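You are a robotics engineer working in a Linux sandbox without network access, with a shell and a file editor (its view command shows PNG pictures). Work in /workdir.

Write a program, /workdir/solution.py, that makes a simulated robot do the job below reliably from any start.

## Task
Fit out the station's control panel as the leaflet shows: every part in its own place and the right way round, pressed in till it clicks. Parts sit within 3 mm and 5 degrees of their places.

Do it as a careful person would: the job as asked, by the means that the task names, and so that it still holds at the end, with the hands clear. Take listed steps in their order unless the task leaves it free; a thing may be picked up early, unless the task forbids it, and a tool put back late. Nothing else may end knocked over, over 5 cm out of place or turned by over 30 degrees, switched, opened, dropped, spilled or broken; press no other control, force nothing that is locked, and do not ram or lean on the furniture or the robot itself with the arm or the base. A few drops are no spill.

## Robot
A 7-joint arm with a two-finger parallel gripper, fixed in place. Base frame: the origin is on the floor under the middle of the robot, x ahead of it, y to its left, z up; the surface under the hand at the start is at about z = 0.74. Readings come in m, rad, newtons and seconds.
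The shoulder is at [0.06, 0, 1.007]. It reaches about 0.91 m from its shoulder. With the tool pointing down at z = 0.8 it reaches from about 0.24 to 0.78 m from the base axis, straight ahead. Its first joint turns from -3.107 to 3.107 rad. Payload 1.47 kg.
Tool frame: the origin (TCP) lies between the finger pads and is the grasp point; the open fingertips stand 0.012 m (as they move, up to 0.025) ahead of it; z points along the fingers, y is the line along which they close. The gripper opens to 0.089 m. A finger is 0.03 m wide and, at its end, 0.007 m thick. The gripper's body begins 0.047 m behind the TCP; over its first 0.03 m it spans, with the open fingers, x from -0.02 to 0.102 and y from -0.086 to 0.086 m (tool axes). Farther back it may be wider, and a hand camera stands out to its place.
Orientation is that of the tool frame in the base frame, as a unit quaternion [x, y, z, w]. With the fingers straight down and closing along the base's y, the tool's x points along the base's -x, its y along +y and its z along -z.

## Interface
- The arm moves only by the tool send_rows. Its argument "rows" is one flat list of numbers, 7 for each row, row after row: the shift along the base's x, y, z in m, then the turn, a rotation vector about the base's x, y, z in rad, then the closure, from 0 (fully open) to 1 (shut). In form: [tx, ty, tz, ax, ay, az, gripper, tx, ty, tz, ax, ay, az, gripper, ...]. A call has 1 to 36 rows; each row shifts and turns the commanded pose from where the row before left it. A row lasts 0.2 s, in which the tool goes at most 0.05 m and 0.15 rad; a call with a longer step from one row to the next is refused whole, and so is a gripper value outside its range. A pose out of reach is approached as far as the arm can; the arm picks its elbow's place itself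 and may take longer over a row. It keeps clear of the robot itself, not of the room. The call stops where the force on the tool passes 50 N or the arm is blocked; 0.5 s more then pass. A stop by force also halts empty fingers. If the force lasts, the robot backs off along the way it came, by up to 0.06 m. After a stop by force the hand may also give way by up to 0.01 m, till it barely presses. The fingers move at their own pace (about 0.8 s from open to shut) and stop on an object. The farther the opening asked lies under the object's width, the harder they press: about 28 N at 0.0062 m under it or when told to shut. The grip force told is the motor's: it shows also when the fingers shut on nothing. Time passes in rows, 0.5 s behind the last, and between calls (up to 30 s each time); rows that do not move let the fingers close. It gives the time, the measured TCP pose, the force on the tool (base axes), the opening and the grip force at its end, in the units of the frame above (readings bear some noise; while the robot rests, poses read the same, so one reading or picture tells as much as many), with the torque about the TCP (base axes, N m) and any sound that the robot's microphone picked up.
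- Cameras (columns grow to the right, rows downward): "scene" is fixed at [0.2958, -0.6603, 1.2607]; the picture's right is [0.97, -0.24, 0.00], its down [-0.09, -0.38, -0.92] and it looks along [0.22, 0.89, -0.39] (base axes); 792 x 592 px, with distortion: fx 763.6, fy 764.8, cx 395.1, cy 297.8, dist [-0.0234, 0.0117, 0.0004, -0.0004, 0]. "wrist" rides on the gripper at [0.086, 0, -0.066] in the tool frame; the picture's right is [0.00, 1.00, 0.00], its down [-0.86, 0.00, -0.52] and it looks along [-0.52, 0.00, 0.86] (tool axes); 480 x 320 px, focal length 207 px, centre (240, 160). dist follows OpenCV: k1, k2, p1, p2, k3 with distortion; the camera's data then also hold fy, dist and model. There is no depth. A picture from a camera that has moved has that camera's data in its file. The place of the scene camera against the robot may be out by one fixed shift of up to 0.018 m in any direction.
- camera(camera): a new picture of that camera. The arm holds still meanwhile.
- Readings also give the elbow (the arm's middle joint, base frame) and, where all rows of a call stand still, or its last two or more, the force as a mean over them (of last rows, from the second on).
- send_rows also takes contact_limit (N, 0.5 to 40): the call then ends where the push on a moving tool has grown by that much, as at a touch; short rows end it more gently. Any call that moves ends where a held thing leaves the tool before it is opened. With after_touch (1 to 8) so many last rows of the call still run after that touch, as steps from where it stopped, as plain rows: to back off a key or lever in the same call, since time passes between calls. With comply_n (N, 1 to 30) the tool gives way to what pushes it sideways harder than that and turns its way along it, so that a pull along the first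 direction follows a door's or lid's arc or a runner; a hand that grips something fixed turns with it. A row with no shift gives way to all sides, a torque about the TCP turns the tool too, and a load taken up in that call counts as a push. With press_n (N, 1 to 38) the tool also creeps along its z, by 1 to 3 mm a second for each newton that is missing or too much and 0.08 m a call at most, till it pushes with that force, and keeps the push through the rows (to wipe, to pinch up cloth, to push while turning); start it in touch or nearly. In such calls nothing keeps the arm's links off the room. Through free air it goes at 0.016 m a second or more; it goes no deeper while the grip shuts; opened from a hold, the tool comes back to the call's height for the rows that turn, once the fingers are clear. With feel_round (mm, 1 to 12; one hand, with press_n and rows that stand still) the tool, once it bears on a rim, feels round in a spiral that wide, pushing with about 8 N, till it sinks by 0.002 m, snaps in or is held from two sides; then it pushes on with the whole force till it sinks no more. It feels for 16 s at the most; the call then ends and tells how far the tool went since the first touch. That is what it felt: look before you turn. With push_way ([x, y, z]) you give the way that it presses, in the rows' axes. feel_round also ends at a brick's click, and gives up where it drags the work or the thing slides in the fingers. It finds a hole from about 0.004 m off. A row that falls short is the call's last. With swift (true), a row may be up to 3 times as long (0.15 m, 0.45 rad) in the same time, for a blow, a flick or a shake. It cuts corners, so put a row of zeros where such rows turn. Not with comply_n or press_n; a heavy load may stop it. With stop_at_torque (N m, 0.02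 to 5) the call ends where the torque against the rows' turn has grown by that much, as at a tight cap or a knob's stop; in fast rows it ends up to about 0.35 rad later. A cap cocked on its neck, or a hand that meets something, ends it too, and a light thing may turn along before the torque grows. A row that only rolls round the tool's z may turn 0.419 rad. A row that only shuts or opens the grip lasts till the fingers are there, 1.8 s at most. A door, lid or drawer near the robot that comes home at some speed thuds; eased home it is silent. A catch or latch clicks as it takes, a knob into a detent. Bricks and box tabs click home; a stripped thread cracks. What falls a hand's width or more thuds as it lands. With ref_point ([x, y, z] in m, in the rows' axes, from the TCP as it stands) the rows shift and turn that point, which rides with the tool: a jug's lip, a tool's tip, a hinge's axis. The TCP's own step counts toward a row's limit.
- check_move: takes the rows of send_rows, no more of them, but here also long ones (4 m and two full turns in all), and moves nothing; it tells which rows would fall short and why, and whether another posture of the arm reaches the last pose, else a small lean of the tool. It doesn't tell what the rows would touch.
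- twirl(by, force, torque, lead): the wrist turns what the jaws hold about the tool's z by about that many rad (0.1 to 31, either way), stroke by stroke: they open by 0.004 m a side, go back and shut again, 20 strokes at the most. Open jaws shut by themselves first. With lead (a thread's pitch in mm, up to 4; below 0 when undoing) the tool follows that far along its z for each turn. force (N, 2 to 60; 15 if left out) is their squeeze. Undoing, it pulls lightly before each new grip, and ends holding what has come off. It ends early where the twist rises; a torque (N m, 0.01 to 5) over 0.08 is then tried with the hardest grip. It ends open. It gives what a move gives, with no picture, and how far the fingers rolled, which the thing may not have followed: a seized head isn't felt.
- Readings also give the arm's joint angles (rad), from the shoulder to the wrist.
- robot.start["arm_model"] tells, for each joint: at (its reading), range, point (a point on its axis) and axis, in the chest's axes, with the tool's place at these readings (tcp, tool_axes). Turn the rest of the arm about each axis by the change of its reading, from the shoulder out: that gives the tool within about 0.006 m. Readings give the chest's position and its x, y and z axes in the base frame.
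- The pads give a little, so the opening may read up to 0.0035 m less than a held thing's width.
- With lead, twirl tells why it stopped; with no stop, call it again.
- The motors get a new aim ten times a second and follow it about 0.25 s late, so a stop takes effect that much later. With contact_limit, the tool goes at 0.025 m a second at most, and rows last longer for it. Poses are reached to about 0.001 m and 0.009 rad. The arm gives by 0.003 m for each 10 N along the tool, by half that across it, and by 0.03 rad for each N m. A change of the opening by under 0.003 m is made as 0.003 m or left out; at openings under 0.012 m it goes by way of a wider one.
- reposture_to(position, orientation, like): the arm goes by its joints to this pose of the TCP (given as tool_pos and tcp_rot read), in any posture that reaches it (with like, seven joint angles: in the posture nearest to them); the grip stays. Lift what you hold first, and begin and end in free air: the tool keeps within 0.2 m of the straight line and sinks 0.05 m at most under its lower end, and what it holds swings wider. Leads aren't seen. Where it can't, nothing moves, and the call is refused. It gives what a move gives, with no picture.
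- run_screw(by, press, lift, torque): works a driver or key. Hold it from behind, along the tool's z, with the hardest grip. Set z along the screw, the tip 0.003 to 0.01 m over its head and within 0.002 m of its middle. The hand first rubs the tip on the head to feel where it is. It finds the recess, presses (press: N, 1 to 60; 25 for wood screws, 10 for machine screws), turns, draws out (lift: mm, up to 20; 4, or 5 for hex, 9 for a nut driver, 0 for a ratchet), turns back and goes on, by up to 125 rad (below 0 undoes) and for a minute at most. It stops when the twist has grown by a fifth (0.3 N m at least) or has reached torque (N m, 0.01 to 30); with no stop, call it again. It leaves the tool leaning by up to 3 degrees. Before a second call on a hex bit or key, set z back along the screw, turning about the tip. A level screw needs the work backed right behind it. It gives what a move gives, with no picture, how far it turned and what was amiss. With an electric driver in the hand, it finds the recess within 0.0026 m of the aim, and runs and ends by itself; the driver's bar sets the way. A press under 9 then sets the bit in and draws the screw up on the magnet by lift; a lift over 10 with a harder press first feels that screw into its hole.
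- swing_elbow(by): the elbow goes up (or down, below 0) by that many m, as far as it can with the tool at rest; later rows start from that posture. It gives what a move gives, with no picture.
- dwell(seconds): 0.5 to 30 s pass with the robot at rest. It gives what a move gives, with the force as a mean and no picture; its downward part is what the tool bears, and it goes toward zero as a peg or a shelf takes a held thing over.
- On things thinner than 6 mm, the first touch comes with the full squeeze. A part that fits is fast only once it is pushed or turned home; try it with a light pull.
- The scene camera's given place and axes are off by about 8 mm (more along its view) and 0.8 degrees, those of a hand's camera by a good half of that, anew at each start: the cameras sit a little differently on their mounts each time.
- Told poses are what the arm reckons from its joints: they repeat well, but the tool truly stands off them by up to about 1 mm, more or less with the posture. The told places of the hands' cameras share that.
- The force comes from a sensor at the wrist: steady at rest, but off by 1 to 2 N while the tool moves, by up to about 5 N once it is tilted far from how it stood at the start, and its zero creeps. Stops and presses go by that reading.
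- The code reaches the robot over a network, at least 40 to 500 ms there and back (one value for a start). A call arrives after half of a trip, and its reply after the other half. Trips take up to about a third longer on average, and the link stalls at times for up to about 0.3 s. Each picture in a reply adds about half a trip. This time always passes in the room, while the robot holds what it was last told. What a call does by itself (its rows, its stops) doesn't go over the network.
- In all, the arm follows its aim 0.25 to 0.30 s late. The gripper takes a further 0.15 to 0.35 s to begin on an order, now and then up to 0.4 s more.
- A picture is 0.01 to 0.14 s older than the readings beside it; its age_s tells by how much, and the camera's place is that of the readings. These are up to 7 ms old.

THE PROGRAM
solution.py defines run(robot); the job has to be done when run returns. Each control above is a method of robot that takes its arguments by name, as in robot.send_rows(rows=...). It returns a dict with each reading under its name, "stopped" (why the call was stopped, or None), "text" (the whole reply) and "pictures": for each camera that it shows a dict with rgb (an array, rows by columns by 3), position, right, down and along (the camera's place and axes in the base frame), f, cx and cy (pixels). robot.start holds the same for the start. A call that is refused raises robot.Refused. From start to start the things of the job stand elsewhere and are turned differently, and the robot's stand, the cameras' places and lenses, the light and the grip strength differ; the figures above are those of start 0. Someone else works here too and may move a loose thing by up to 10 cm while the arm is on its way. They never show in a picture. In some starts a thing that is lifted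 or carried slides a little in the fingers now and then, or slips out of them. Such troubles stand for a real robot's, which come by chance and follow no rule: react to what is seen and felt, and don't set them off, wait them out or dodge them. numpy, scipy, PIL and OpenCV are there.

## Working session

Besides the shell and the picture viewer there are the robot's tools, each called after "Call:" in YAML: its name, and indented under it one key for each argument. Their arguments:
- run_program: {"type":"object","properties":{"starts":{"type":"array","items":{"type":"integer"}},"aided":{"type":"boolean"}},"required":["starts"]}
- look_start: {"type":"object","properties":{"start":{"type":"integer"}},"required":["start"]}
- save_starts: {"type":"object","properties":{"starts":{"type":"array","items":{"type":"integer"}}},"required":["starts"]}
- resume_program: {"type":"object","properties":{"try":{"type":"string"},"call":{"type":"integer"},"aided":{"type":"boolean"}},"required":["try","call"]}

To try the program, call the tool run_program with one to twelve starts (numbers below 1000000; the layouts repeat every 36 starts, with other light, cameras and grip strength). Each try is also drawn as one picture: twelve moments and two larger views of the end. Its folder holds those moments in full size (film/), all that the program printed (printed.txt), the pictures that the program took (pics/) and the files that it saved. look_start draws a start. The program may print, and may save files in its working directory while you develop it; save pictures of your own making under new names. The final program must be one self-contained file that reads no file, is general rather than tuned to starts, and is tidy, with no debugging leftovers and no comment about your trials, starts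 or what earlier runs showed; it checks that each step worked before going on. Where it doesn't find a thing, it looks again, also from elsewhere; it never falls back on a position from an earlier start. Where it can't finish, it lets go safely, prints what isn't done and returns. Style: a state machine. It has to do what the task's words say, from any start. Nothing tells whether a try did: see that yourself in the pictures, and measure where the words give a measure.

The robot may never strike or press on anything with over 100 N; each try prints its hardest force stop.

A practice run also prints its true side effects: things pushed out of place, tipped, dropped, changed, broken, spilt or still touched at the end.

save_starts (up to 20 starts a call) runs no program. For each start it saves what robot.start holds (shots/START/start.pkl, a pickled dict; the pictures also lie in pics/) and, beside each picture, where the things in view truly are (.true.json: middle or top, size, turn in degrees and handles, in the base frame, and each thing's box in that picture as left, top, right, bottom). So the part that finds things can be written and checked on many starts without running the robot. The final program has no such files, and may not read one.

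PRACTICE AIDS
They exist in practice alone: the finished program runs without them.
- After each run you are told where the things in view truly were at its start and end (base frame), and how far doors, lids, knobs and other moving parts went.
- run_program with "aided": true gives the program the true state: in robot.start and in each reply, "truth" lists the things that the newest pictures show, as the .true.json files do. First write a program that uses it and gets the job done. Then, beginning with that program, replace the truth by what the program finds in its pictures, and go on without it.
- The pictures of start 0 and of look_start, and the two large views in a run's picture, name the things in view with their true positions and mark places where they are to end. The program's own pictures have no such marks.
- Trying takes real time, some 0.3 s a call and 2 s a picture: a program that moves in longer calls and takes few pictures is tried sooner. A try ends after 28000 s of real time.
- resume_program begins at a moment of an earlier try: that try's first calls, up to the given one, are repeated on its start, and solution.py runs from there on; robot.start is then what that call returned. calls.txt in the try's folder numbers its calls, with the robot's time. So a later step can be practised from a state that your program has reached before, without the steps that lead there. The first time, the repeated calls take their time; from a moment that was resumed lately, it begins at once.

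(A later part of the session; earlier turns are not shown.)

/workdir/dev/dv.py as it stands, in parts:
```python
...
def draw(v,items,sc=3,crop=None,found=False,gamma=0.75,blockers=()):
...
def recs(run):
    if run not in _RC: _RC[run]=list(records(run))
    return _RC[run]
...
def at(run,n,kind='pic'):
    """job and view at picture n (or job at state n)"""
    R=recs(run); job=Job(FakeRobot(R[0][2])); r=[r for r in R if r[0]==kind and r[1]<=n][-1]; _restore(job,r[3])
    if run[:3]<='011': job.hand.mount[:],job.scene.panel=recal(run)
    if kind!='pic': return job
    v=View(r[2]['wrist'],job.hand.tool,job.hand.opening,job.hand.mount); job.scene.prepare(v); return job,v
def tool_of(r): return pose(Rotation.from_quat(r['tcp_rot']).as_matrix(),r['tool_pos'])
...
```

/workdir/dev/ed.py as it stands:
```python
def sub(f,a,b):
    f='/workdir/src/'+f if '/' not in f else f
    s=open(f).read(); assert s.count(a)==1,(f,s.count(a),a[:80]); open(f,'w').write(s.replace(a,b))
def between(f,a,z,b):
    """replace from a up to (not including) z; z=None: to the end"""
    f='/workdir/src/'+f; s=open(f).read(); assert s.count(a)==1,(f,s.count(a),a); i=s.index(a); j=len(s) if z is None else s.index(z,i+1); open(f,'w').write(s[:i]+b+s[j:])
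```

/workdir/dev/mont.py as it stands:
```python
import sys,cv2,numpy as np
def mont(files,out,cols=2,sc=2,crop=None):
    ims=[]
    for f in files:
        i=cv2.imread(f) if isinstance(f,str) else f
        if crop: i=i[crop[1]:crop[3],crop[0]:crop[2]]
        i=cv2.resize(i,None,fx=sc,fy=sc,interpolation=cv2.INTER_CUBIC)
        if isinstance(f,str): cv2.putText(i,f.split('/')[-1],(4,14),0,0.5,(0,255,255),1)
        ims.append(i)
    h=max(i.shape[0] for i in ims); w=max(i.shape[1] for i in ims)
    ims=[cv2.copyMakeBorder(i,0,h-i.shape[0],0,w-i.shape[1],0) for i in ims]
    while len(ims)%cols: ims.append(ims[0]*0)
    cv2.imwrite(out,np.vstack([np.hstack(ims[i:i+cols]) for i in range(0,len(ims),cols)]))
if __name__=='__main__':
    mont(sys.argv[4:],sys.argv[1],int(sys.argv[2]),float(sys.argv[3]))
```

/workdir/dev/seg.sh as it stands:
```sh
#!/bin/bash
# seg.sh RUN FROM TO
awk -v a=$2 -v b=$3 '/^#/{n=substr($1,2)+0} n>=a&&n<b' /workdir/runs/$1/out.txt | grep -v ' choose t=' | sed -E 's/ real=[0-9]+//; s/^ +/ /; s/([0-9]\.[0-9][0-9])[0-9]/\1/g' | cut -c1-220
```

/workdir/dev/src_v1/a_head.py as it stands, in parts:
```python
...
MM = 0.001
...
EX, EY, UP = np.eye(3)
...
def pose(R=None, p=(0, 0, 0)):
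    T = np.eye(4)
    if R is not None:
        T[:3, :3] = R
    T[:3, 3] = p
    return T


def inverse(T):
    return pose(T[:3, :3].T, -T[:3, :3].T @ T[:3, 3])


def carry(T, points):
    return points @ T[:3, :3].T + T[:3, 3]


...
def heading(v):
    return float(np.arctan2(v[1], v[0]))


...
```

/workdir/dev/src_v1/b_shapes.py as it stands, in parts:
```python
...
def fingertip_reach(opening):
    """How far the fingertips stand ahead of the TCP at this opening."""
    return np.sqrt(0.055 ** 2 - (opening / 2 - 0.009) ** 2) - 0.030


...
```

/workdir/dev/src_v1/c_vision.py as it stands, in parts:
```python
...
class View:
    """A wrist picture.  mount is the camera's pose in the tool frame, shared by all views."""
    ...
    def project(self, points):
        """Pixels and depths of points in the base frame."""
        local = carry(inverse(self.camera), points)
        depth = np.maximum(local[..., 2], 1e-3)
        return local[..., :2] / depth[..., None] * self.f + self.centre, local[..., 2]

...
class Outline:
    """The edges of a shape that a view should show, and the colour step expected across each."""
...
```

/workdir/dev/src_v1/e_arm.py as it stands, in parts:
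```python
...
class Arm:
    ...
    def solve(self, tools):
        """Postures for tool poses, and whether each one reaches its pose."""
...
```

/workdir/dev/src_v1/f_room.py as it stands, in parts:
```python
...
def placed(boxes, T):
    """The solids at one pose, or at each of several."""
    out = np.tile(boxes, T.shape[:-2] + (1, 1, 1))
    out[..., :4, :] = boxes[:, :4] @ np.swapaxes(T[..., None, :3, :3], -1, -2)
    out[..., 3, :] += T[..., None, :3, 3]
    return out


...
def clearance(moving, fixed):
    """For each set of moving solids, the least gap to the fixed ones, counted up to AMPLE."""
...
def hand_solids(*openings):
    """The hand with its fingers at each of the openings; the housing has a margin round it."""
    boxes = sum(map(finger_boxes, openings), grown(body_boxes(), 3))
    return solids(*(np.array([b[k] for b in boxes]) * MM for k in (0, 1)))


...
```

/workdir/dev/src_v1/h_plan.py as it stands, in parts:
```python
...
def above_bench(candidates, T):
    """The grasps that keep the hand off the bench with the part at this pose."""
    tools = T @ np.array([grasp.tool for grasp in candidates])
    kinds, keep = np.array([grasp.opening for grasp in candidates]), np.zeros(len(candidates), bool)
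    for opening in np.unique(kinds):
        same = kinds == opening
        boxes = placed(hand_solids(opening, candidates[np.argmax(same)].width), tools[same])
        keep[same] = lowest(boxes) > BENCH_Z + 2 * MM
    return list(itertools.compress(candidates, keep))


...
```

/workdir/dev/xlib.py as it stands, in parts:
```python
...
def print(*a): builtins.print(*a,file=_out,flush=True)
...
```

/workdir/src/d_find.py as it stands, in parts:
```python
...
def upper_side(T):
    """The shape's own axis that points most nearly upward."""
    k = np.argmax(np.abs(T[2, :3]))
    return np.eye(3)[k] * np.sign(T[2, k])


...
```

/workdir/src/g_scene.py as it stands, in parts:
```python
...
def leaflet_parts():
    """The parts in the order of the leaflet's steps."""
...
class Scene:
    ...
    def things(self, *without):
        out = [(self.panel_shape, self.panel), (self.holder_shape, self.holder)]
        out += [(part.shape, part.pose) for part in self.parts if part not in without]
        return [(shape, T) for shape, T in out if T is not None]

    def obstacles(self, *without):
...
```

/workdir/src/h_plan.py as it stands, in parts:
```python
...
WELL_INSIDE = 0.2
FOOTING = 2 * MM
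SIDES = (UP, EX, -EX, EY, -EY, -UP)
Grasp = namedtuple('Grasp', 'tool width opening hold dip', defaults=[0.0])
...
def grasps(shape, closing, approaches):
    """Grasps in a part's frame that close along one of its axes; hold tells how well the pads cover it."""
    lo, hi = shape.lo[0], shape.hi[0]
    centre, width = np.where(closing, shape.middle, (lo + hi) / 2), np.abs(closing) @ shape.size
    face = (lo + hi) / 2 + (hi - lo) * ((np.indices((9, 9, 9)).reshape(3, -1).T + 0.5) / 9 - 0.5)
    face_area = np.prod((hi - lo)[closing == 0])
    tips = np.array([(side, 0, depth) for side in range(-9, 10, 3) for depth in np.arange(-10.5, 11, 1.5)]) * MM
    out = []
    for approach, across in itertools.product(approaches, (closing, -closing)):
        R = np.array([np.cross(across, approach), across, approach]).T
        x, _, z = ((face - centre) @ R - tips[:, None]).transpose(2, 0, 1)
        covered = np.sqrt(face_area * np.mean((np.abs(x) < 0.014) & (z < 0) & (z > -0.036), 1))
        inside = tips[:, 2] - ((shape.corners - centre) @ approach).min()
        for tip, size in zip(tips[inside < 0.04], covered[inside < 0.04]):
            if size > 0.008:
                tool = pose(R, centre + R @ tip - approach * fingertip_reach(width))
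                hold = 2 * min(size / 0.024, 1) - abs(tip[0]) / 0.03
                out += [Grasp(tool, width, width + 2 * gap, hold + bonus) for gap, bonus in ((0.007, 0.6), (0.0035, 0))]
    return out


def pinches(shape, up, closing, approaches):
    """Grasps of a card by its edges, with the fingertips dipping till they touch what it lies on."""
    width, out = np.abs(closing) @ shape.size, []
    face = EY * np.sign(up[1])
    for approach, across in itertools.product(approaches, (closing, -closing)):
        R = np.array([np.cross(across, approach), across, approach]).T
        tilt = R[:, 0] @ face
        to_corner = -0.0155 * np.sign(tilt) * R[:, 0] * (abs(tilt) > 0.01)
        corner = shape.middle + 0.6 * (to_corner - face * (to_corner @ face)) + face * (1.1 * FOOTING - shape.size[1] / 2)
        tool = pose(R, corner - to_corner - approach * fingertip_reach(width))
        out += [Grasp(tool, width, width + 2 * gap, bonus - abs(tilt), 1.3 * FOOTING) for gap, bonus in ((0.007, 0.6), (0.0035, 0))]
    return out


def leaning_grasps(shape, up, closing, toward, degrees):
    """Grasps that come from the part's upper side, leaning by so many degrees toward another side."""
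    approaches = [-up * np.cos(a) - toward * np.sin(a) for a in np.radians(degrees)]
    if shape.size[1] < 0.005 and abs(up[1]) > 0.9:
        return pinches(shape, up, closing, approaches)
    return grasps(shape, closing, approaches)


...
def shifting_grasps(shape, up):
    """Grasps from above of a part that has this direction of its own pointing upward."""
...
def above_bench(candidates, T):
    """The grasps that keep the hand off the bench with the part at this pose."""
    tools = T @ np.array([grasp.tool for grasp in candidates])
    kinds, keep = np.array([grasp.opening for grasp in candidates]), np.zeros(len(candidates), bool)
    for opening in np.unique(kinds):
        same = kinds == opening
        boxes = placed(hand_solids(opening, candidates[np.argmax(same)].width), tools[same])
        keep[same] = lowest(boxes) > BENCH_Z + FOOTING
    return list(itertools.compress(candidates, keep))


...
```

```bash
cd /workdir && cat > dev/drops.py <<'E'
from dv import *
import re
TN={0:'power module',1:'processor module',2:'input module',3:'output module',4:'analogue module',5:'end module',6:'orange terminal block',7:'green terminal block',8:'red terminal block',9:'blue terminal block',10:'memory card',15:'purple fuse carrier'}
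SH='pow pro inp out ana end tP tI tO tA card r1 r2 r3 r4 fP fY fW'.split()
def drops(run):
    R=recs(run); S=[r for r in R if r[0]=='state']; out=[]
    for i,s in enumerate(S):
        if s[2]=='search' and S[i-1][2]=='recover' and S[i-1][3]['job']['held'] is not None and s[3]['job']['held'] is None:
            k=s[3]['move'][0]; tr=None
            for r in R:
                if r[0]=='pic' and s[1]<r[1]<=S[i+1][1] and len(r)>4 and r[4] and tr is None:
                    c=[t for t in r[4] if t['name']==TN.get(k,'plug-in relay' if 11<=k<=14 else '')]
                    known=[carry(p['pose'],np.array([0,0,0.022])) for p in s[3]['parts'][11:15] if p['pose'] is not None]
                    c=[t for t in c if not 11<=k<=14 or min([np.linalg.norm(q-t['centre']) for q in known]+[1])>0.012]
                    if c: tr=c[0]
            out.append((i,s[1],k,tr))
    return S,out
if __name__=='__main__':
  for d in sorted(glob.glob(f'runs/{sys.argv[1]}*')):
    run=os.path.basename(d); S,D=drops(run)
    for i,n,k,tr in D:
        P=S[i][3]['scene']['panel']; p=S[i+1][3]['parts'][k]; sh=leaflet_parts()[0][k].shape
        t='?' if tr is None else f"{np.round(1000*carry(inverse(P),np.array(tr['centre']))).astype(int)} tilt {tr.get('tilt')}"
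        f='NOT FOUND' if p['pose'] is None else p['lie']+('' if tr is None else f" err {1000*np.linalg.norm(carry(p['pose'],sh.middle)-tr['centre']):.0f}")
        seq=''
        for s in S[i+1:]:
            q=s[3]['parts'][k]
            if q['fitted']: seq+=' OK'; break
            if q['given_up']: seq+=' GIVEN UP'; break
            if s[2]=='search' and any(j[0]>i and S[j[0]] is s and j[2]==k for j in D): seq+=' (drop)'; break
            seq+={'choose':'','inspect':'i','take':'t','set_down':'d','align':'a','plug':'p','release':'','search':'S','recover':'!','put_away':'w','try_pull':'u','finish':'F'}[s[2]]
        print(run[4:],n,SH[k],t,f,f'{(S[i+1][1]-n)//2}v',seq)
E
python dev/drops.py 020
```

```text
start0 86 pro [-159 -161   21] tilt 90 flat err 1 3v iitditap OK
start0 145 inp [ 9 -5 44] tilt 152 perched err 2 3v itdiSitditditap OK
start0 328 tP [ 50 186  17] tilt 90 flat err 1 3v iitditditap OK
start0 495 card [  55 -137    1] tilt 90 flat err 1 3v itditditditditditditditditditditditditditditditditditditditditditditditditditditd GIVEN UP
start0 849 r2 [119 -59  53] tilt 21 perched err 1 3v itditap OK
start0 1053 fW ? flat 3v itditap OK
start3 192 ana [-58 -19  38] tilt 123 perched err 0 3v itditditap OK
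start3 415 tA [170  69  12] tilt 0 flat err 0 3v itap OK
start3 449 card [ 121 -155   16] tilt 90 flat err 4 3v itditap OK
start3 515 r1 [212  29  14] tilt 90 flat err 0 3v itditap OK
start3 577 r2 [196  38  11] tilt 90 flat err 1 3v itditap OK
start3 655 r3 [188  69  14] tilt 90 flat err 0 5v itditditap OK
start40 239 end [-30  -6  30] tilt 0 perched err 1 3v itditap OK
start40 397 tA [217  11   8] tilt 90 flat err 1 3v itdiitditap OK
start40 455 card [ 110 -132    1] tilt 90 flat err 0 3v itditditditditditditditditditditditditditditditditditditditditditditditditditditd GIVEN UP
start40 823 r2 [ 73 -13  31] tilt 95 perched err 1 3v itditditditditditditditditditditditditditditditditditditditditditditditditditd GIVEN UP
start40 1141 r3 [23 -6 33] tilt 175 perched err 0 5v itditditditap OK
start40 1271 fP [-90  -8  19] tilt 90 perched err 1 8v itditditditditditditditditditditditditditditditditditditditditditditditditditd GIVEN UP
start43 66 pow [-239   33   25] tilt 90 flat err 1 3v iiiitditap OK
start43 255 end [-339  113   12] tilt 90 flat err 2 3v itditap OK
start43 311 tP [-504  -62    8] tilt 90 flat err 4 3v iitditap OK
start43 469 card [  88 -145    8] tilt 64 perched err 1 5v it!Sit!Sitditditditditditditditditditditditditditditditditditditditditd GIVEN UP
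start43 870 r3 [-33 -57  59] tilt 0 perched err 1 3v itditap OK
start43 926 r4 [ 31 -68  47] tilt 83 perched err 2 3v iitditditap OK
start43 1063 fW ? flat 10v itditditap OK
start47 54 pow [-200   44   21] tilt 90 flat err 1 3v iSitditap OK
start47 135 pro [-85  35 121] tilt 0 perched err 1 3v itditap OK
start47 376 tI [196 100   8] tilt 90 flat err 0 3v itdiitditap OK
start47 452 tO [135  -4  20] tilt 90 perched err 4 3v itdiitditap OK
start47 538 card [  93 -156   20] tilt 0 flat err 20 5v iSitditap OK
start49 53 pow [-236    7   21] tilt 90 flat err 1 3v itditap OK
start49 115 pro [172 192  25] tilt 90 flat err 11 3v iiiiSitditditap OK
start49 206 inp [-224  149   14] tilt 90 flat err 1 5v itditap OK
start49 399 tP [297 310  12] tilt 0 perched err 4 5v itditditditditditditditditditditditditditditditditditditditditditditditditd GIVEN UP
start49 800 card [  63 -153   15] tilt 100 flat err 3 3v itditapuapuapuapuapuapuapuapuapuapuapuwd GIVEN UP
start49 1058 r3 [123 -58  50] tilt 0 perched err 2 3v iitditap OK
start54 52 pow [-202   58   21] tilt 90 flat err 0 3v itditap OK
start54 113 pro [103 143  21] tilt 90 flat err 1 3v iitditap OK
start54 176 inp [118 -17  37] tilt 63 perched err 1 5v itdiitditap OK
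start54 283 ana [ 45 174  25] tilt 90 flat err 1 3v itditditap OK
start54 383 tP [10 57 96] tilt 90 perched err 1 5v itdiitditap OK
start54 473 tI [168  16   8] tilt 90 flat err 1 3v itditditap OK
start54 540 tO [125 -18  20] tilt 90 perched err 3 3v iitditditditditditditditditditditditditditditditditditditditditditditditditd GIVEN UP
start54 874 card [  89 -144   16] tilt 0 flat err 2 3v itditditapuapuapuapuapuapuapuapuapuapuapuwd GIVEN UP
start54 1237 fP ? perched 5v itditditap OK
start56 110 pro [-9 27 67] tilt 0 NOT FOUND 15v Siitdiitap OK
start56 262 out [-196  -95   31] tilt 0 flat err 1 5v itap OK
start56 313 ana [  9  37 119] tilt 1 perched err 1 3v itditap OK
start56 449 tI [207 -36   8] tilt 90 flat err 1 3v itditditap OK
start56 556 tA [276 -74   8] tilt 90 flat err 1 3v itditap OK
start56 602 card [  37 -173    1] tilt 90 flat err 1 3v itditditap OK
start56 669 r1 [-106  -11   26] tilt 90 perched err 2 5v iitditditap OK
start56 875 fP [189  -4   7] tilt 90 flat err 1 3v itditap OK
```

```bash
cd /workdir && s(){ echo "== $1"; bash dev/seg.sh 020_$1 $2 $3 | grep -v "travel\|ways\|^#" | cut -c1-140; }; s start40 823 860; s start49 399 440; s start54 540 580; s start0 495 540
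```

```text
== start40
 perched? relay 2 [0.47 0.37 0.77] [0.47 0.37 0.77] [-0.71 -0.68 -0.10] 2.27 0.66 -0.00236
 perched? relay 2 [0.59 0.26 0.77] [0.59 0.24 0.74] [-0.90 0.33 0.25] 1.34 0.57 -0.0228
 perched? relay 2 [0.45 0.42 0.82] [0.46 0.43 0.79] [0.49 0.63 0.59] 1.24 0.43 -0.023
 move relay 3 flat [1 0 0] [1 0 0] 2.55
 refit relay 3 flat [0 0.01] [1 0 0] 2.48 0.72
 down [-0.14 -0.11 0.50] 0.00257
 width 0.045 0.04 27.00
 grip 0.70 [0.14 0.24 0.13] -1.63 [0.84 0.77 0.39] 
 placed [0.46 -0.04 -0.64] True [-0.1 -0.3 0]
 move relay 3 flat [1 0 0] [1 0 0] 2.55
 refit relay 3 flat [0.00 0.00] [1 0 0] 2.46 0.67
 down [0.39 0.50 0.23] 0.00431
 width 0.045 0.04 27.80
 grip 0.72 [0.18 0.24 -0.23] -1.02 [0.82 0.76 0.49] 
 placed [0.37 0.37 -0.47] False [-0.2 -0.4 2.3]
 move relay 3 flat [1 0 0] [1 0 0] 2.55
 refit relay 3 flat [0.00 0.00] [1 0 0] 2.45 0.69
 down [-0.29 0.18 0.13] 0.00206
 width 0.045 0.04 27.30
== start49
 perched? terminal block of the power module [0.87 0.32 0.76] [0.89 0.33 0.75] [0.00 0.22 0.97] 2.36 0.72 0.005793
 move yellow fuse carrier flat [1 0 0] [1 0 0] 1.81
 refit yellow fuse carrier flat [0.00 0.10] [1 0 0] 2.78 0.93
 down [-0.03 0.43 0.65] 0.002
 width 0.029 0.02 28.00
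 grip 0.53 [0.45 -0.05 -0.16] -1.27 [0.92 0.93 0.74] 
 placed [0.35 -0.22 -0.04] True [0.9 0.6 0.8]
 move yellow fuse carrier flat [1 0 0] [1 0 0] 2.16
 refit yellow fuse carrier flat [0.00 0.00] [1 0 0] 2.81 0.96
 down [-0.59 0.22 0.06] 0.00237
 width 0.029 0.02 27.30
 grip 0.25 [0.22 -0.03 -0.21] -1.07 [0.91 0.58 0.46] 
 placed [0.30 -0.16 -0.05] True [0.9 0.7 0.7]
 move yellow fuse carrier flat [1 0 0] [1 0 0] 2.16
 refit yellow fuse carrier flat [0 0.00] [1 0 0] 2.83 0.94
 down [0.38 -0.04 -0.54] 0.00991
 width 0.029 0.02 27.50
 grip 0.24 [0.26 -0.06 -0.09] -0.92 [0.92 0.93 0.48] 
 placed [0.95 0.32 -0.34] True [1.1 1.1 0.5]
== start54
 perched? terminal block of the output module [0.49 -0.07 0.77] [0.49 -0.07 0.75] [0.99 0.01 0.05] 2.97 0.80 -0.00077
 move terminal block of the output module perched [1 0 0] [1 0 0] 1.02
 refit terminal block of the output module perched [0.00 0.09] [1 0 0] 2.99 0.82
 move yellow fuse carrier flat [1 0 0] [1 0 0] 1.69
 refit yellow fuse carrier flat [0.00 0.00] [1 0 0] 2.57 0.87
 down [-0.59 0.42 -0.34] 0.00136
 width 0.022 0.02 27.40
 grip 1.43 [0.05 -0.00 0.71] 0.95 [0.89 0.47 0.4] 
 placed [0.5 0.17 -1.14] False [-0.1 -0.1 2.1]
 move relay 3 flat [1 0 0] [1 0 0] 2.55
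 refit relay 3 flat [0.00 0.00] [1 0 0] 2.14 0.76
 down [0.43 0.40 0.70] 0.00268
 width 0.045 0.04 27.60
 grip 0.53 [0.2 0.13 0.22] -1.49 [0.85 0.66 0.37] 
 placed [0.33 0.07 -1.54] False [0.2 0.2 0.2]
 move relay 3 flat [1 0 0] [1 0 0] 2.55
 refit relay 3 flat [0.00 0.00] [1 0 0] 2.23 0.79
 down [0.26 -0.13 -0.91] 0.00497
 width 0.042 0.04 27.40
 grip 1.09 [0.10 -0.50 -0.05] -0.75 [0.86 0.78 0.42] 
 placed [0.29 -0.10 -0.32] True [0.3 -0.1 0.9]
== start0
 refit relay 1 flat [0.00 0.00] [1 0 0] 2.66 0.84
 refit relay 4 flat [0 0.02] [1 0 0] 2.62 0.74
 holder [0.42 0.13 0.74] 0.46 [1.68 0.00] [-2.53 -0]
 flat? memory card [0.41 0.20 0.74] [0 1 0] 2.96 0.93
 ink [48.80 132.45]
 move relay 1 flat [1 0 0] [1 0 0] 2.20
 refit relay 1 flat [0.00 0.01] [1 0 0] 2.66 0.88
 down [0.29 0.07 0.03] 0.00629
 width 0.02 0.02 27.40
 grip 1.16 [0.04 -0.22 0.46] 0.65 [0.77 0.38 0.2] 
 placed [0.73 0.75 -1.00] False [-0.4 0.2 0.7]
 move relay 4 flat [1 0 0] [1 0 0] 1.72
 refit relay 4 flat [0.00 0.03] [1 0 0] 2.48 0.69
 down [0.29 0.39 0.09] 0.00512
 width 0.042 0.04 27.70
 grip 0.31 [-0.08 -0.14 0.01] 0.27 [0.74 0.54 0.45] 
 placed [0.57 0.90 0.03] True [-0.5 -0.4 0.5]
 move purple fuse carrier flat [1 0 0] [1 0 0] 1.36
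 refit purple fuse carrier flat [0 0.00] [1 0 0] 2.57 0.78
 down [-0.19 0.22 0.47] 0.0027
 width 0.028 0.02 27.10
 grip 0.36 [0.10 -0.19 -0.11] 0.53 [0.84 0.6 0.51] 
 placed [0.6 0.09 -0.17] True [-0.2 -0.5 1.1]
 move purple fuse carrier flat [1 0 0] [1 0 0] 2.16
 refit purple fuse carrier flat [0.00 0.00] [1 0 0] 2.49 0.93
 down [-0.05 0.80 -0.10] 0.00224
 width 0.028 0.02 27.40
 grip 0.35 [0.15 -0.07 -0.44] 1.36 [0.94 0.94 0.45] 
 placed [0.1 0.30 -0.28] True [-0.8 -0.2 0.3]
```

```bash
cd /workdir && cat > dev/t34.py <<'E'
from dv import *
import dv
dv.note=lambda *a:None
CASES=[('020_start0',495,10),('020_start40',455,10),('020_start43',469,10),('020_start40',823,12),('020_start40',1271,15),('020_start54',540,8),('020_start49',399,6),('020_start54',1480,17)]
def case(run,n,k):
    R=recs(run); S=[r for r in R if r[0]=='state' and r[1]>n and r[2]=='choose' and r[3]['parts'][k]['pose'] is not None]
    s=S[min(3,len(S)-1)]; job=at(run,s[1],'state'); return job,job.scene.parts[k]
if __name__=='__main__':
  ims=[]
  for run,n,k in CASES:
    job,p=case(run,n,k); pl=job.planner; sc=job.scene
    up=p.pose[2,:3] if p.lie=='perched' else upper_side(p.pose)
    G=shifting_grasps(p.shape,up); n0=len(G); G=above_bench(G,p.pose); tools=p.pose@np.array([g.tool for g in G]); q,ok=job.arm.solve(tools); obs=sc.obstacles(p)
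    room=np.array([clearance(placed(hand_solids(g.opening,g.width),T[None]),obs)[0] for g,T in zip(G,tools)])
    i=np.argmax(np.where(ok,room,-1))
    print(run,p.name,p.lie,np.round(1000*carry(inverse(sc.panel),p.middle)),n0,len(G),'reach',ok.sum(),'best room',round(1000*room.max(),1),round(1000*room[i],1),'n>1.2',(room[ok]>0.0012).sum(),'width',G[i].width)
    V=[r for r in recs(run) if r[0]=='pic' and r[1]>n][:3]; best=None
    for r in V:
        v=View(r[2]['wrist'],tool_of(r[3]['reply']),0.088,job.hand.mount); o=Outline(v,p.shape,p.pose,sc.things(p))
        if best is None or len(o.points)>1.3*best[0]: best=len(o.points),v
    im=draw(best[1],[(p.shape,p.pose)],3,380); cv2.putText(im,f'{run[4:]}:{n}',(4,14),0,0.5,(0,255,255),1); ims.append(im if im.shape[0]==380 else cv2.resize(im,(380,380)))
  mont(ims,'v/a.png',4,1)
E
rm -f v/a.png; python dev/t34.py
```

```text
Traceback (most recent call last):
  File "/workdir/dev/t34.py", line 13, in <module>
    G=shifting_grasps(p.shape,up); n0=len(G); G=above_bench(G,p.pose); tools=p.pose@np.array([g.tool for g in G]); q,ok=job.arm.solve(tools); obs=sc.obstacles(p)
                                                                             ~~~~~~^~~~~~~~~~~~~~~~~~~~~~~~~~~~~~
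ValueError: matmul: Input operand 1 has a mismatch in its core dimension 0, with gufunc signature (n?,k),(k,m?)->(n?,m?) (size 0 is different from 4)
```

View /workdir/v/a.png

```text
The path /workdir/v/a.png does not exist. Please provide a valid path.
```

```bash
cd /workdir && python - <<'E'
import sys; sys.path.insert(0,'/workdir/dev')
from ed import sub,between
between('h_plan.py',"def pinches(","def leaning_grasps(",'''def pinches(shape, up, closing, approaches):
    """Grasps of a card by its edges: from just over it, the fingertips dip till they touch what it lies on."""
    width, face, out = np.abs(closing) @ shape.size, EY * np.sign(up[1]), []
    for approach, across in itertools.product(approaches, (closing, -closing)):
        R = np.array([np.cross(across, approach), across, approach]).T
        tilt = R[:, 0] @ face
        to_corner = -0.0155 * np.sign(tilt) * R[:, 0] * (abs(tilt) > 0.1)
        corner = shape.middle + 0.6 * to_corner * (1, 0, 1) + face * (shape.size[1] / 2 + MM)
        tool = pose(R, corner - to_corner - approach * fingertip_reach(width))
        out += [Grasp(tool, width, width + 2 * gap, bonus - abs(tilt), shape.size[1] + 2 * MM) for gap, bonus in GAPS]
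    return out


''')
sub('h_plan.py',"for gap, bonus in ((0.007, 0.6), (0.0035, 0))]","for gap, bonus in GAPS]")
sub('h_plan.py',"FOOTING = 2 * MM\n","GAPS = ((0.007, 0.6), (0.0035, 0))\n")
sub('h_plan.py',"BENCH_Z + FOOTING","BENCH_Z + 2 * MM")
E
rm -f v/a.png; python dev/t34.py
```

```text
020_start0 memory card flat [  54. -137.    1.] 56 48 reach 24 best room 11.8 11.3 n>1.2 14 width 0.024
020_start40 memory card flat [ 110. -132.    1.] 56 48 reach 30 best room 3.4 3.4 n>1.2 5 width 0.032
020_start43 memory card perched [  88. -142.    4.] 56 24 reach 6 best room 8.7 3.0 n>1.2 4 width 0.024
020_start40 relay 2 perched [ 73. -13.  30.] 8308 6532 reach 2468 best room 0.4 0.4 n>1.2 0 width 0.044
020_start40 purple fuse carrier perched [-89.  -8.  19.] 4188 3094 reach 1966 best room 0.0 0.0 n>1.2 0 width 0.03
020_start54 terminal block of the output module perched [125. -20.  18.] 4348 2922 reach 1884 best room -0.5 -0.5 n>1.2 0 width 0.034
020_start49 terminal block of the power module perched [297. 309.  15.] 4524 2904 reach 0 best room 20.0 20.0 n>1.2 0 width 0.016
020_start54 white fuse carrier flat [256.  87.   8.] 4180 864 reach 618 best room 20.0 20.0 n>1.2 618 width 0.03
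```

View /workdir/v/a.png

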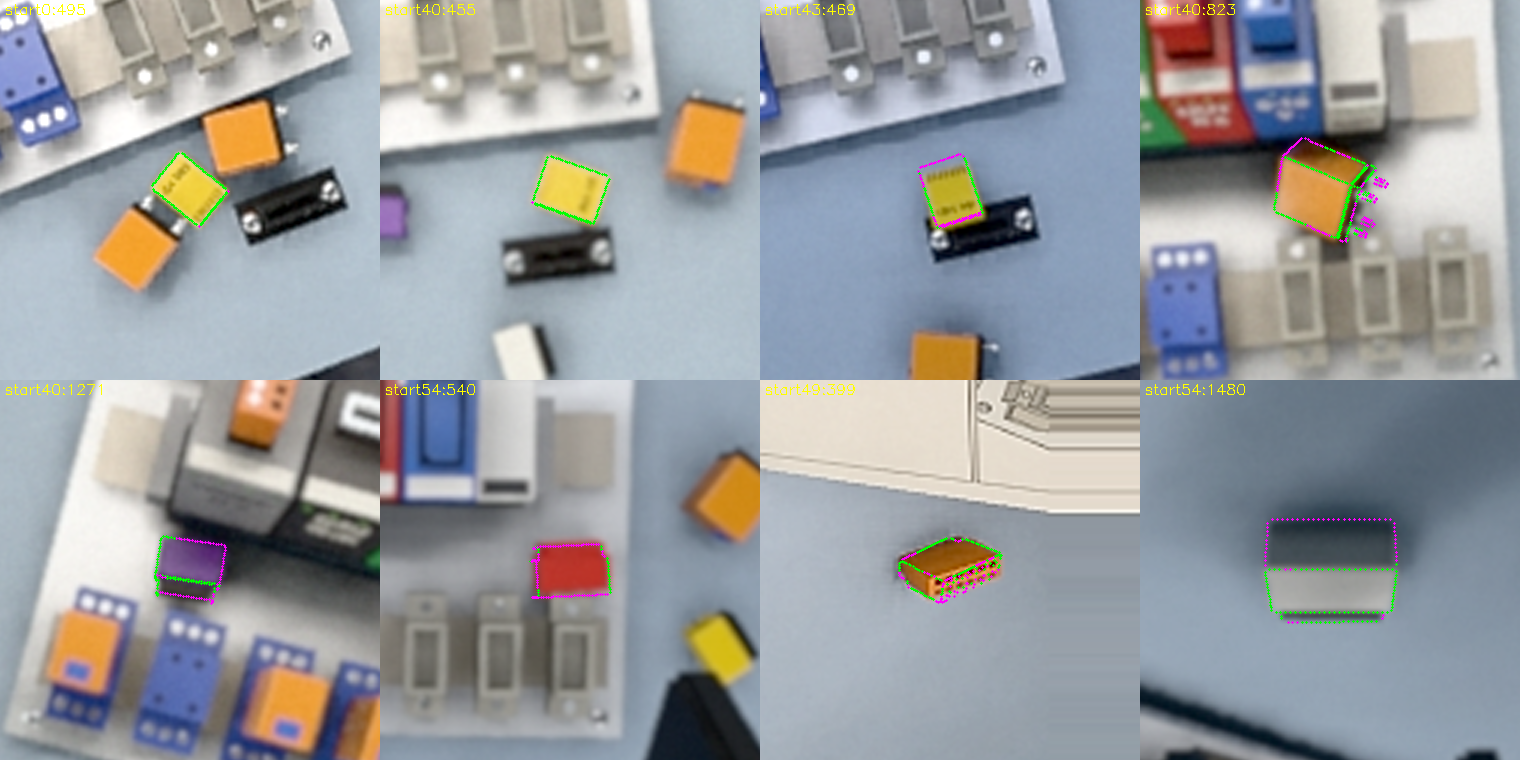

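```bash
cd /workdir && s(){ echo "== $1"; bash dev/seg.sh 020_$1 $2 $3 | grep -v "travel\|ways\|^#\| down \|width\| seat " | cut -c1-130; }; s start49 800 850; s start54 874 935 | grep -v "flat?\|perched?"; s start54 1320 1385 | grep -v "grip\|placed"
cat > dev/t35.py <<'E'
from dv import *
ims=[]
for a in sys.argv[1:]:
    run,n=a.split(':'); R=recs('020_start'+run); n=int(n); c=0
    for r in R:
        if r[0]=='pic' and r[1]>n and r[3]['move'][0]==10 and r[3]['parts'][10]['pose'] is not None and c<1:
            job,v=at('020_start'+run,r[1]); p=job.scene.card; px,d=v.project(p.middle); c+=1
            w=int(207*0.06/d); im=cv2.getRectSubPix(v.raw.astype(np.uint8)[...,::-1].copy(),(w,w),tuple(map(float,px))); im=cv2.resize(im,(300,300),interpolation=cv2.INTER_CUBIC)
            for ax,col in zip(np.eye(3),((0,0,255),(0,255,0),(255,0,0))):
                q=(v.project(p.middle+p.pose[:3,:3]@ax*0.022)[0]-px)*300/w+150; cv2.circle(im,tuple(int(x) for x in q),4,col,-1)
            tr=[t for t in r[4] if t['name']=='memory card']
            cv2.putText(im,f'{run}:{r[1]} {upper_side(p.pose).astype(int)}',(4,14),0,0.5,(0,255,255),1); ims.append(im); print(run,r[1],tr and {k:tr[0][k] for k in('yaw','tilt')},np.degrees(heading(p.pose[:3,0])).round())
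mont(ims,'v/a.png',4,1)
E
rm -f v/a.png; python dev/t35.py 3:449 47:538 47:552 56:602 56:620 49:800 54:874 43:469
```

```text
== start49
 holder [0.42 0.13 0.74] 0.49 [1.53 0.00] [-2.14 -0]
 flat? memory card [0.39 0.18 0.75] [1 0 0] 2.57 0.77
 ink [0 0]
 move memory card flat [1 0 0] [0 0 1] 1.08
 refit memory card flat [0.00 0.01] [1 0 0] 2.78 0.97
 ink [0 0]
 grip 4.93 [0.00 -0.06 -7.54] 0.22 [0.74 0.72 0.9] SLID
 placed [-0.08 -0.00 -1.80] False [0.8 0.4 0.5]
 move memory card flat [0 0 1] plug 3.14
 refit memory card flat [0.00 0.01] [0 0 1] 2.82 0.98
 ink [0 0]
 grip 0.34 [0.02 0.04 0.29] -0.20 [0.95 0.89 0.9] 
 grip 0.25 [0.00 0.01 0.24] -0.0288 [1 0.95 0.77] 
 touch [0.94 -0.12 -0.19] False
 press 10 [0.87 0.36 -0.29] [-0.06 -0.00 0.21] [-2.7 -2.2 10.6] False
 press 18 [0.92 0.71 -0.28] [0.30 0.01 0.21] [-2.5 -1.9 17.1] False
 press 27 [0.94 1.13 -0.38] [0.77 0.08 0.16] [-4.3 -2.9 26.7] False
 press 36 [0.97 1.09 -0.37] [1.28 0.05 0.06] [-3.6 -3.4 35.5] False
 eased [0.54 -1.67 -0.08] [1.06 -0.03 0.06] [3.8 2.8 7.3]
 pull True None
 grip 0.28 [0.02 -0.05 0.21] -0.0457 [0.97 0.97 0.68] 
 grip 0.41 [0.01 0.00 0.38] -0.14 [0.99 0.97 0.76] 
 touch [-0.29 0.62 12.97] False
 press 10 [-0.54 2.95 11.97] [0.66 0.04 0.07] [0.8 0 9.3] False
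 press 18 [-0.38 6.08 10.78] [0.96 -0.07 0.07] [0.7 -0.3 18.8] False
 press 27 [-0.34 6.65 10.68] [1.06 -0.03 -0.07] [-1.9 -1.9 27.6] False
 eased [-0.79 2.36 10.57] [0.34 -0.08 -0.02] [1.1 1.2 6.1]
 pull False None
 grip 0.58 [0.03 0.08 0.52] -0.38 [0.98 0.93 0.91] 
 grip 0.38 [0.01 -0.05 0.32] -0.13 [0.97 0.84 0.78] 
== start54
 refit white fuse carrier flat [0 0.00] [1 0 0] 2.28 0.79
 holder [0.34 -0.05 0.74] 0.50 [1.27 0.00] [-2.65 -0.00]
 ink [0 0]
 move memory card flat [-0 -0 -1] [1 0 0] 1.45
 refit memory card flat [0.00 0.10] [-0 -0 -1] 2.62 0.92
 ink [0 0]
 grip 0.12 [-0.03 -0.03 0.24] 0.88 [0.87 0.86 0.76] 
 placed [-0.31 -0.24 -0.68] True [-0.5 -0.4 1.6]
 move memory card flat [1 0 0] [0 0 1] 2.14
 refit memory card flat [0.00 0.00] [1 0 0] 2.67 0.95
 ink [0 0]
 grip 0.42 [0.02 -0.14 0.02] 0.48 [0.92 0 0] 
 placed [-0.32 -0.42 -0.90] False [-0.8 0 3.2]
 move memory card flat [0 0 1] plug 3.14
 refit memory card flat [0.00 0.00] [0 0 1] 2.68 0.99
 ink [0 0]
 grip 1.15 [-0.03 -0.07 -1.07] 0.48 [0.96 0.96 0.84] 
 grip 1.22 [-0.03 -0.15 -1.10] 0.31 [0.97 0.97 0.72] 
 touch [0.23 -0.03 9.99] False
 press 10 [-0.15 0.62 0.79] [0.00 0.10 -0.08] [-5.4 -1.2 11.8] False
 press 18 [-0.09 0.85 0.79] [0.57 0.02 -0.08] [-2.4 -0.9 17.2] False
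 press 27 [0.00 1.02 0.79] [1.05 0.02 -0.08] [-2.5 -0.9 24.7] False
 press 36 [0.04 1.03 0.40] [1.46 0.10 -0.08] [-4 -1.1 34.9] False
 eased [0.29 -1.59 0.89] [0.89 0.18 -0.08] [5.5 1.2 5.3]
 pull True None
 grip 1.06 [-0.03 -0.29 -0.83] 0.28 [0.96 0.96 0.73] 
 grip 1.17 [-0.03 -0.27 -0.98] 0.27 [0.96 0.96 0.81] 
 touch [-1.13 0.66 13.87] False
 press 10 [-0.93 2.51 13.08] [0.56 -0.14 -0.04] [1.7 -0.3 8.1] False
 press 18 [-0.72 5.41 11.58] [0.97 0.10 -0.20] [1.2 -1.6 18.5] False
 press 27 [-0.80 6.01 11.28] [0.97 -0.05 -0.20] [-2.2 -2.2 26.9] False
 eased [-0.45 2.08 11.27] [0.40 0.02 -0.20] [2.4 -0.5 5.5]
 pull False None
 grip 1.09 [-0.03 -0.08 -1.00] 0.39 [0.98 0.98 0.79] 
 grip 1.06 [-0.03 -0.06 -0.97] 0.14 [0.91 0.9 0.71] 
== start54
 move white fuse carrier flat [1 0 0] [1 0 0] 2.16
 refit white fuse carrier flat [0.00 0.00] [1 0 0] 2.41 0.80
 move white fuse carrier flat [1 0 0] [0 0 1] 1.31
 refit white fuse carrier flat [0 0.00] [1 0 0] -0.12 0.63
 flat? white fuse carrier [0.58 -0.19 0.74] [1 0 0] 2.09 0.82
 move white fuse carrier flat [1 0 0] [0 0 1] 1.31
 refit white fuse carrier flat [0.03 3.14] [1 0 0] 0.68 0.60
 flat? white fuse carrier [0.58 -0.19 0.74] [1 0 0] 2.11 0.83
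 move white fuse carrier flat [1 0 0] [0 0 1] 1.31
 refit white fuse carrier flat [0.03 3.13] [1 0 0] 0.83 0.57
 flat? white fuse carrier [0.58 -0.19 0.74] [1 0 0] 2.10 0.83
 move white fuse carrier flat [1 0 0] [0 0 1] 1.31
 refit white fuse carrier flat [0 0.01] [1 0 0] -0.14 0.62
 flat? white fuse carrier [0.58 -0.19 0.74] [1 0 0] 2.12 0.82
 move white fuse carrier flat [1 0 0] [0 0 1] 1.31
 refit white fuse carrier flat [0 0.00] [1 0 0] -0.0639 0.62
 flat? white fuse carrier [0.58 -0.19 0.74] [1 0 0] 2.11 0.83
 move white fuse carrier flat [1 0 0] [0 0 1] 1.31
 refit white fuse carrier flat [0 0.00] [1 0 0] -0.0646 0.61
 flat? white fuse carrier [0.58 -0.19 0.74] [1 0 0] 2.11 0.82
3 458 {'yaw': 108.0, 'tilt': 90} -122.0
47 551 {'yaw': -46.0, 'tilt': 0} -137.0
47 569 {'yaw': -46.0, 'tilt': 0} 135.0
56 611 {'yaw': 146.0, 'tilt': 90} 146.0
56 623 {'yaw': -135.0, 'tilt': 90} -135.0
49 808 {'yaw': 134.0, 'tilt': 100} -133.0
54 883 {'yaw': -89.0, 'tilt': 0} -84.0
43 482 {'yaw': -44.0, 'tilt': 64} -44.0
```

View /workdir/v/a.png

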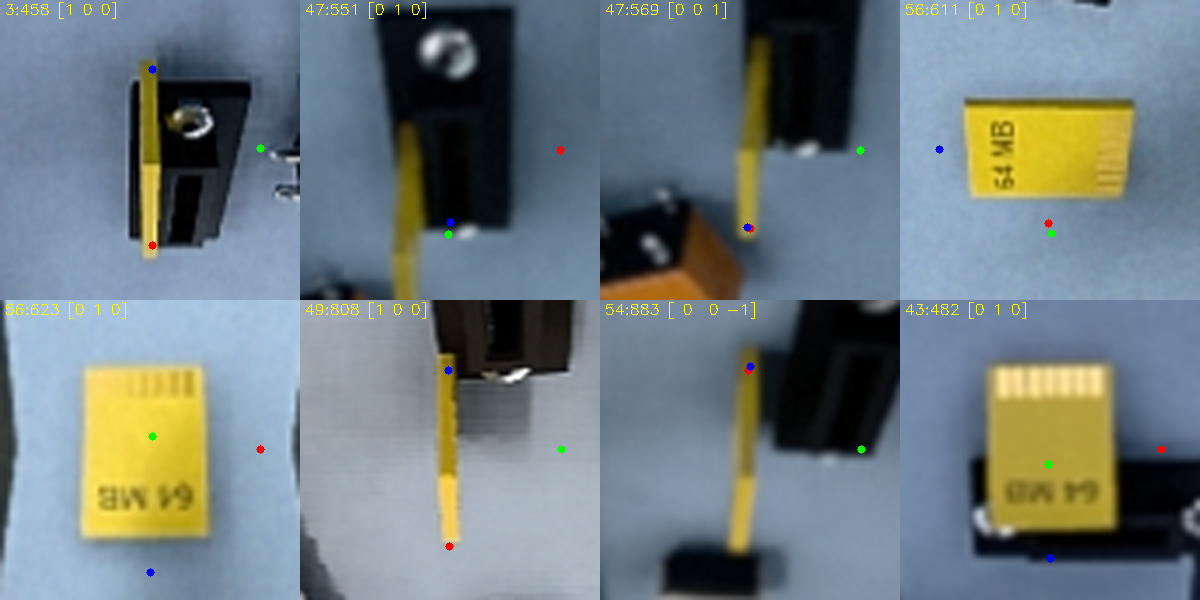

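```bash
cd /workdir && bash dev/seg.sh 020_start49 824 858 | grep -v "travel\|ways\|press\|width" | cut -c1-130; grep camera runs/020_start49/calls.txt | awk '$1>820 && $1<870 {print $1}' | tr '\n' ' '; grep camera runs/020_start54/calls.txt | awk '$1>1325 && $1<1360 {print $1}' | tr '\n' ' '
```

```text
#827 plug t=1810
 touch [0.94 -0.12 -0.19] False
 eased [0.54 -1.67 -0.08] [1.06 -0.03 0.06] [3.8 2.8 7.3]
#834 try_pull t=1823
 pull True None
#836 align t=1828
 grip 0.28 [0.02 -0.05 0.21] -0.0457 [0.97 0.97 0.68] 
 seat [-0.02 0.40 0.05] 0.62 off [-0.32 -0.52 22.27] [-0.04 0.24 0.07]
 grip 0.41 [0.01 0.00 0.38] -0.14 [0.99 0.97 0.76] 
 seat [-0.04 0.15 0.05] 0.62 off [-0.26 0.16 14.17] [-0.04 0.25 0.07]
#840 plug t=1832
 touch [-0.29 0.62 12.97] False
 eased [-0.79 2.36 10.57] [0.34 -0.08 -0.02] [1.1 1.2 6.1]
#846 try_pull t=1842
 pull False None
#848 align t=1846
 grip 0.58 [0.03 0.08 0.52] -0.38 [0.98 0.93 0.91] 
 seat [-0.01 0.25 -0.07] 0.86 off [0.11 -0.09 21.79] [-0.05 -0.00 -0.10]
 grip 0.38 [0.01 -0.05 0.32] -0.13 [0.97 0.84 0.78] 
 seat [-0.11 0.27 -0.01] 0.83 off [-0.01 0.32 13.73] [-0.05 -0.00 -0.08]
#852 plug t=1851
 touch [0.69 -0.38 -0.46] False
 eased [0.67 -1.66 -0.26] [0.96 -0.08 0.01] [4.7 4.5 5.8]
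825 827 838 840 850 852 863 865 1328 1335 1337 1339 1341 1343 1345 1347 1349 1351 1353 1355 1357 1359 
```

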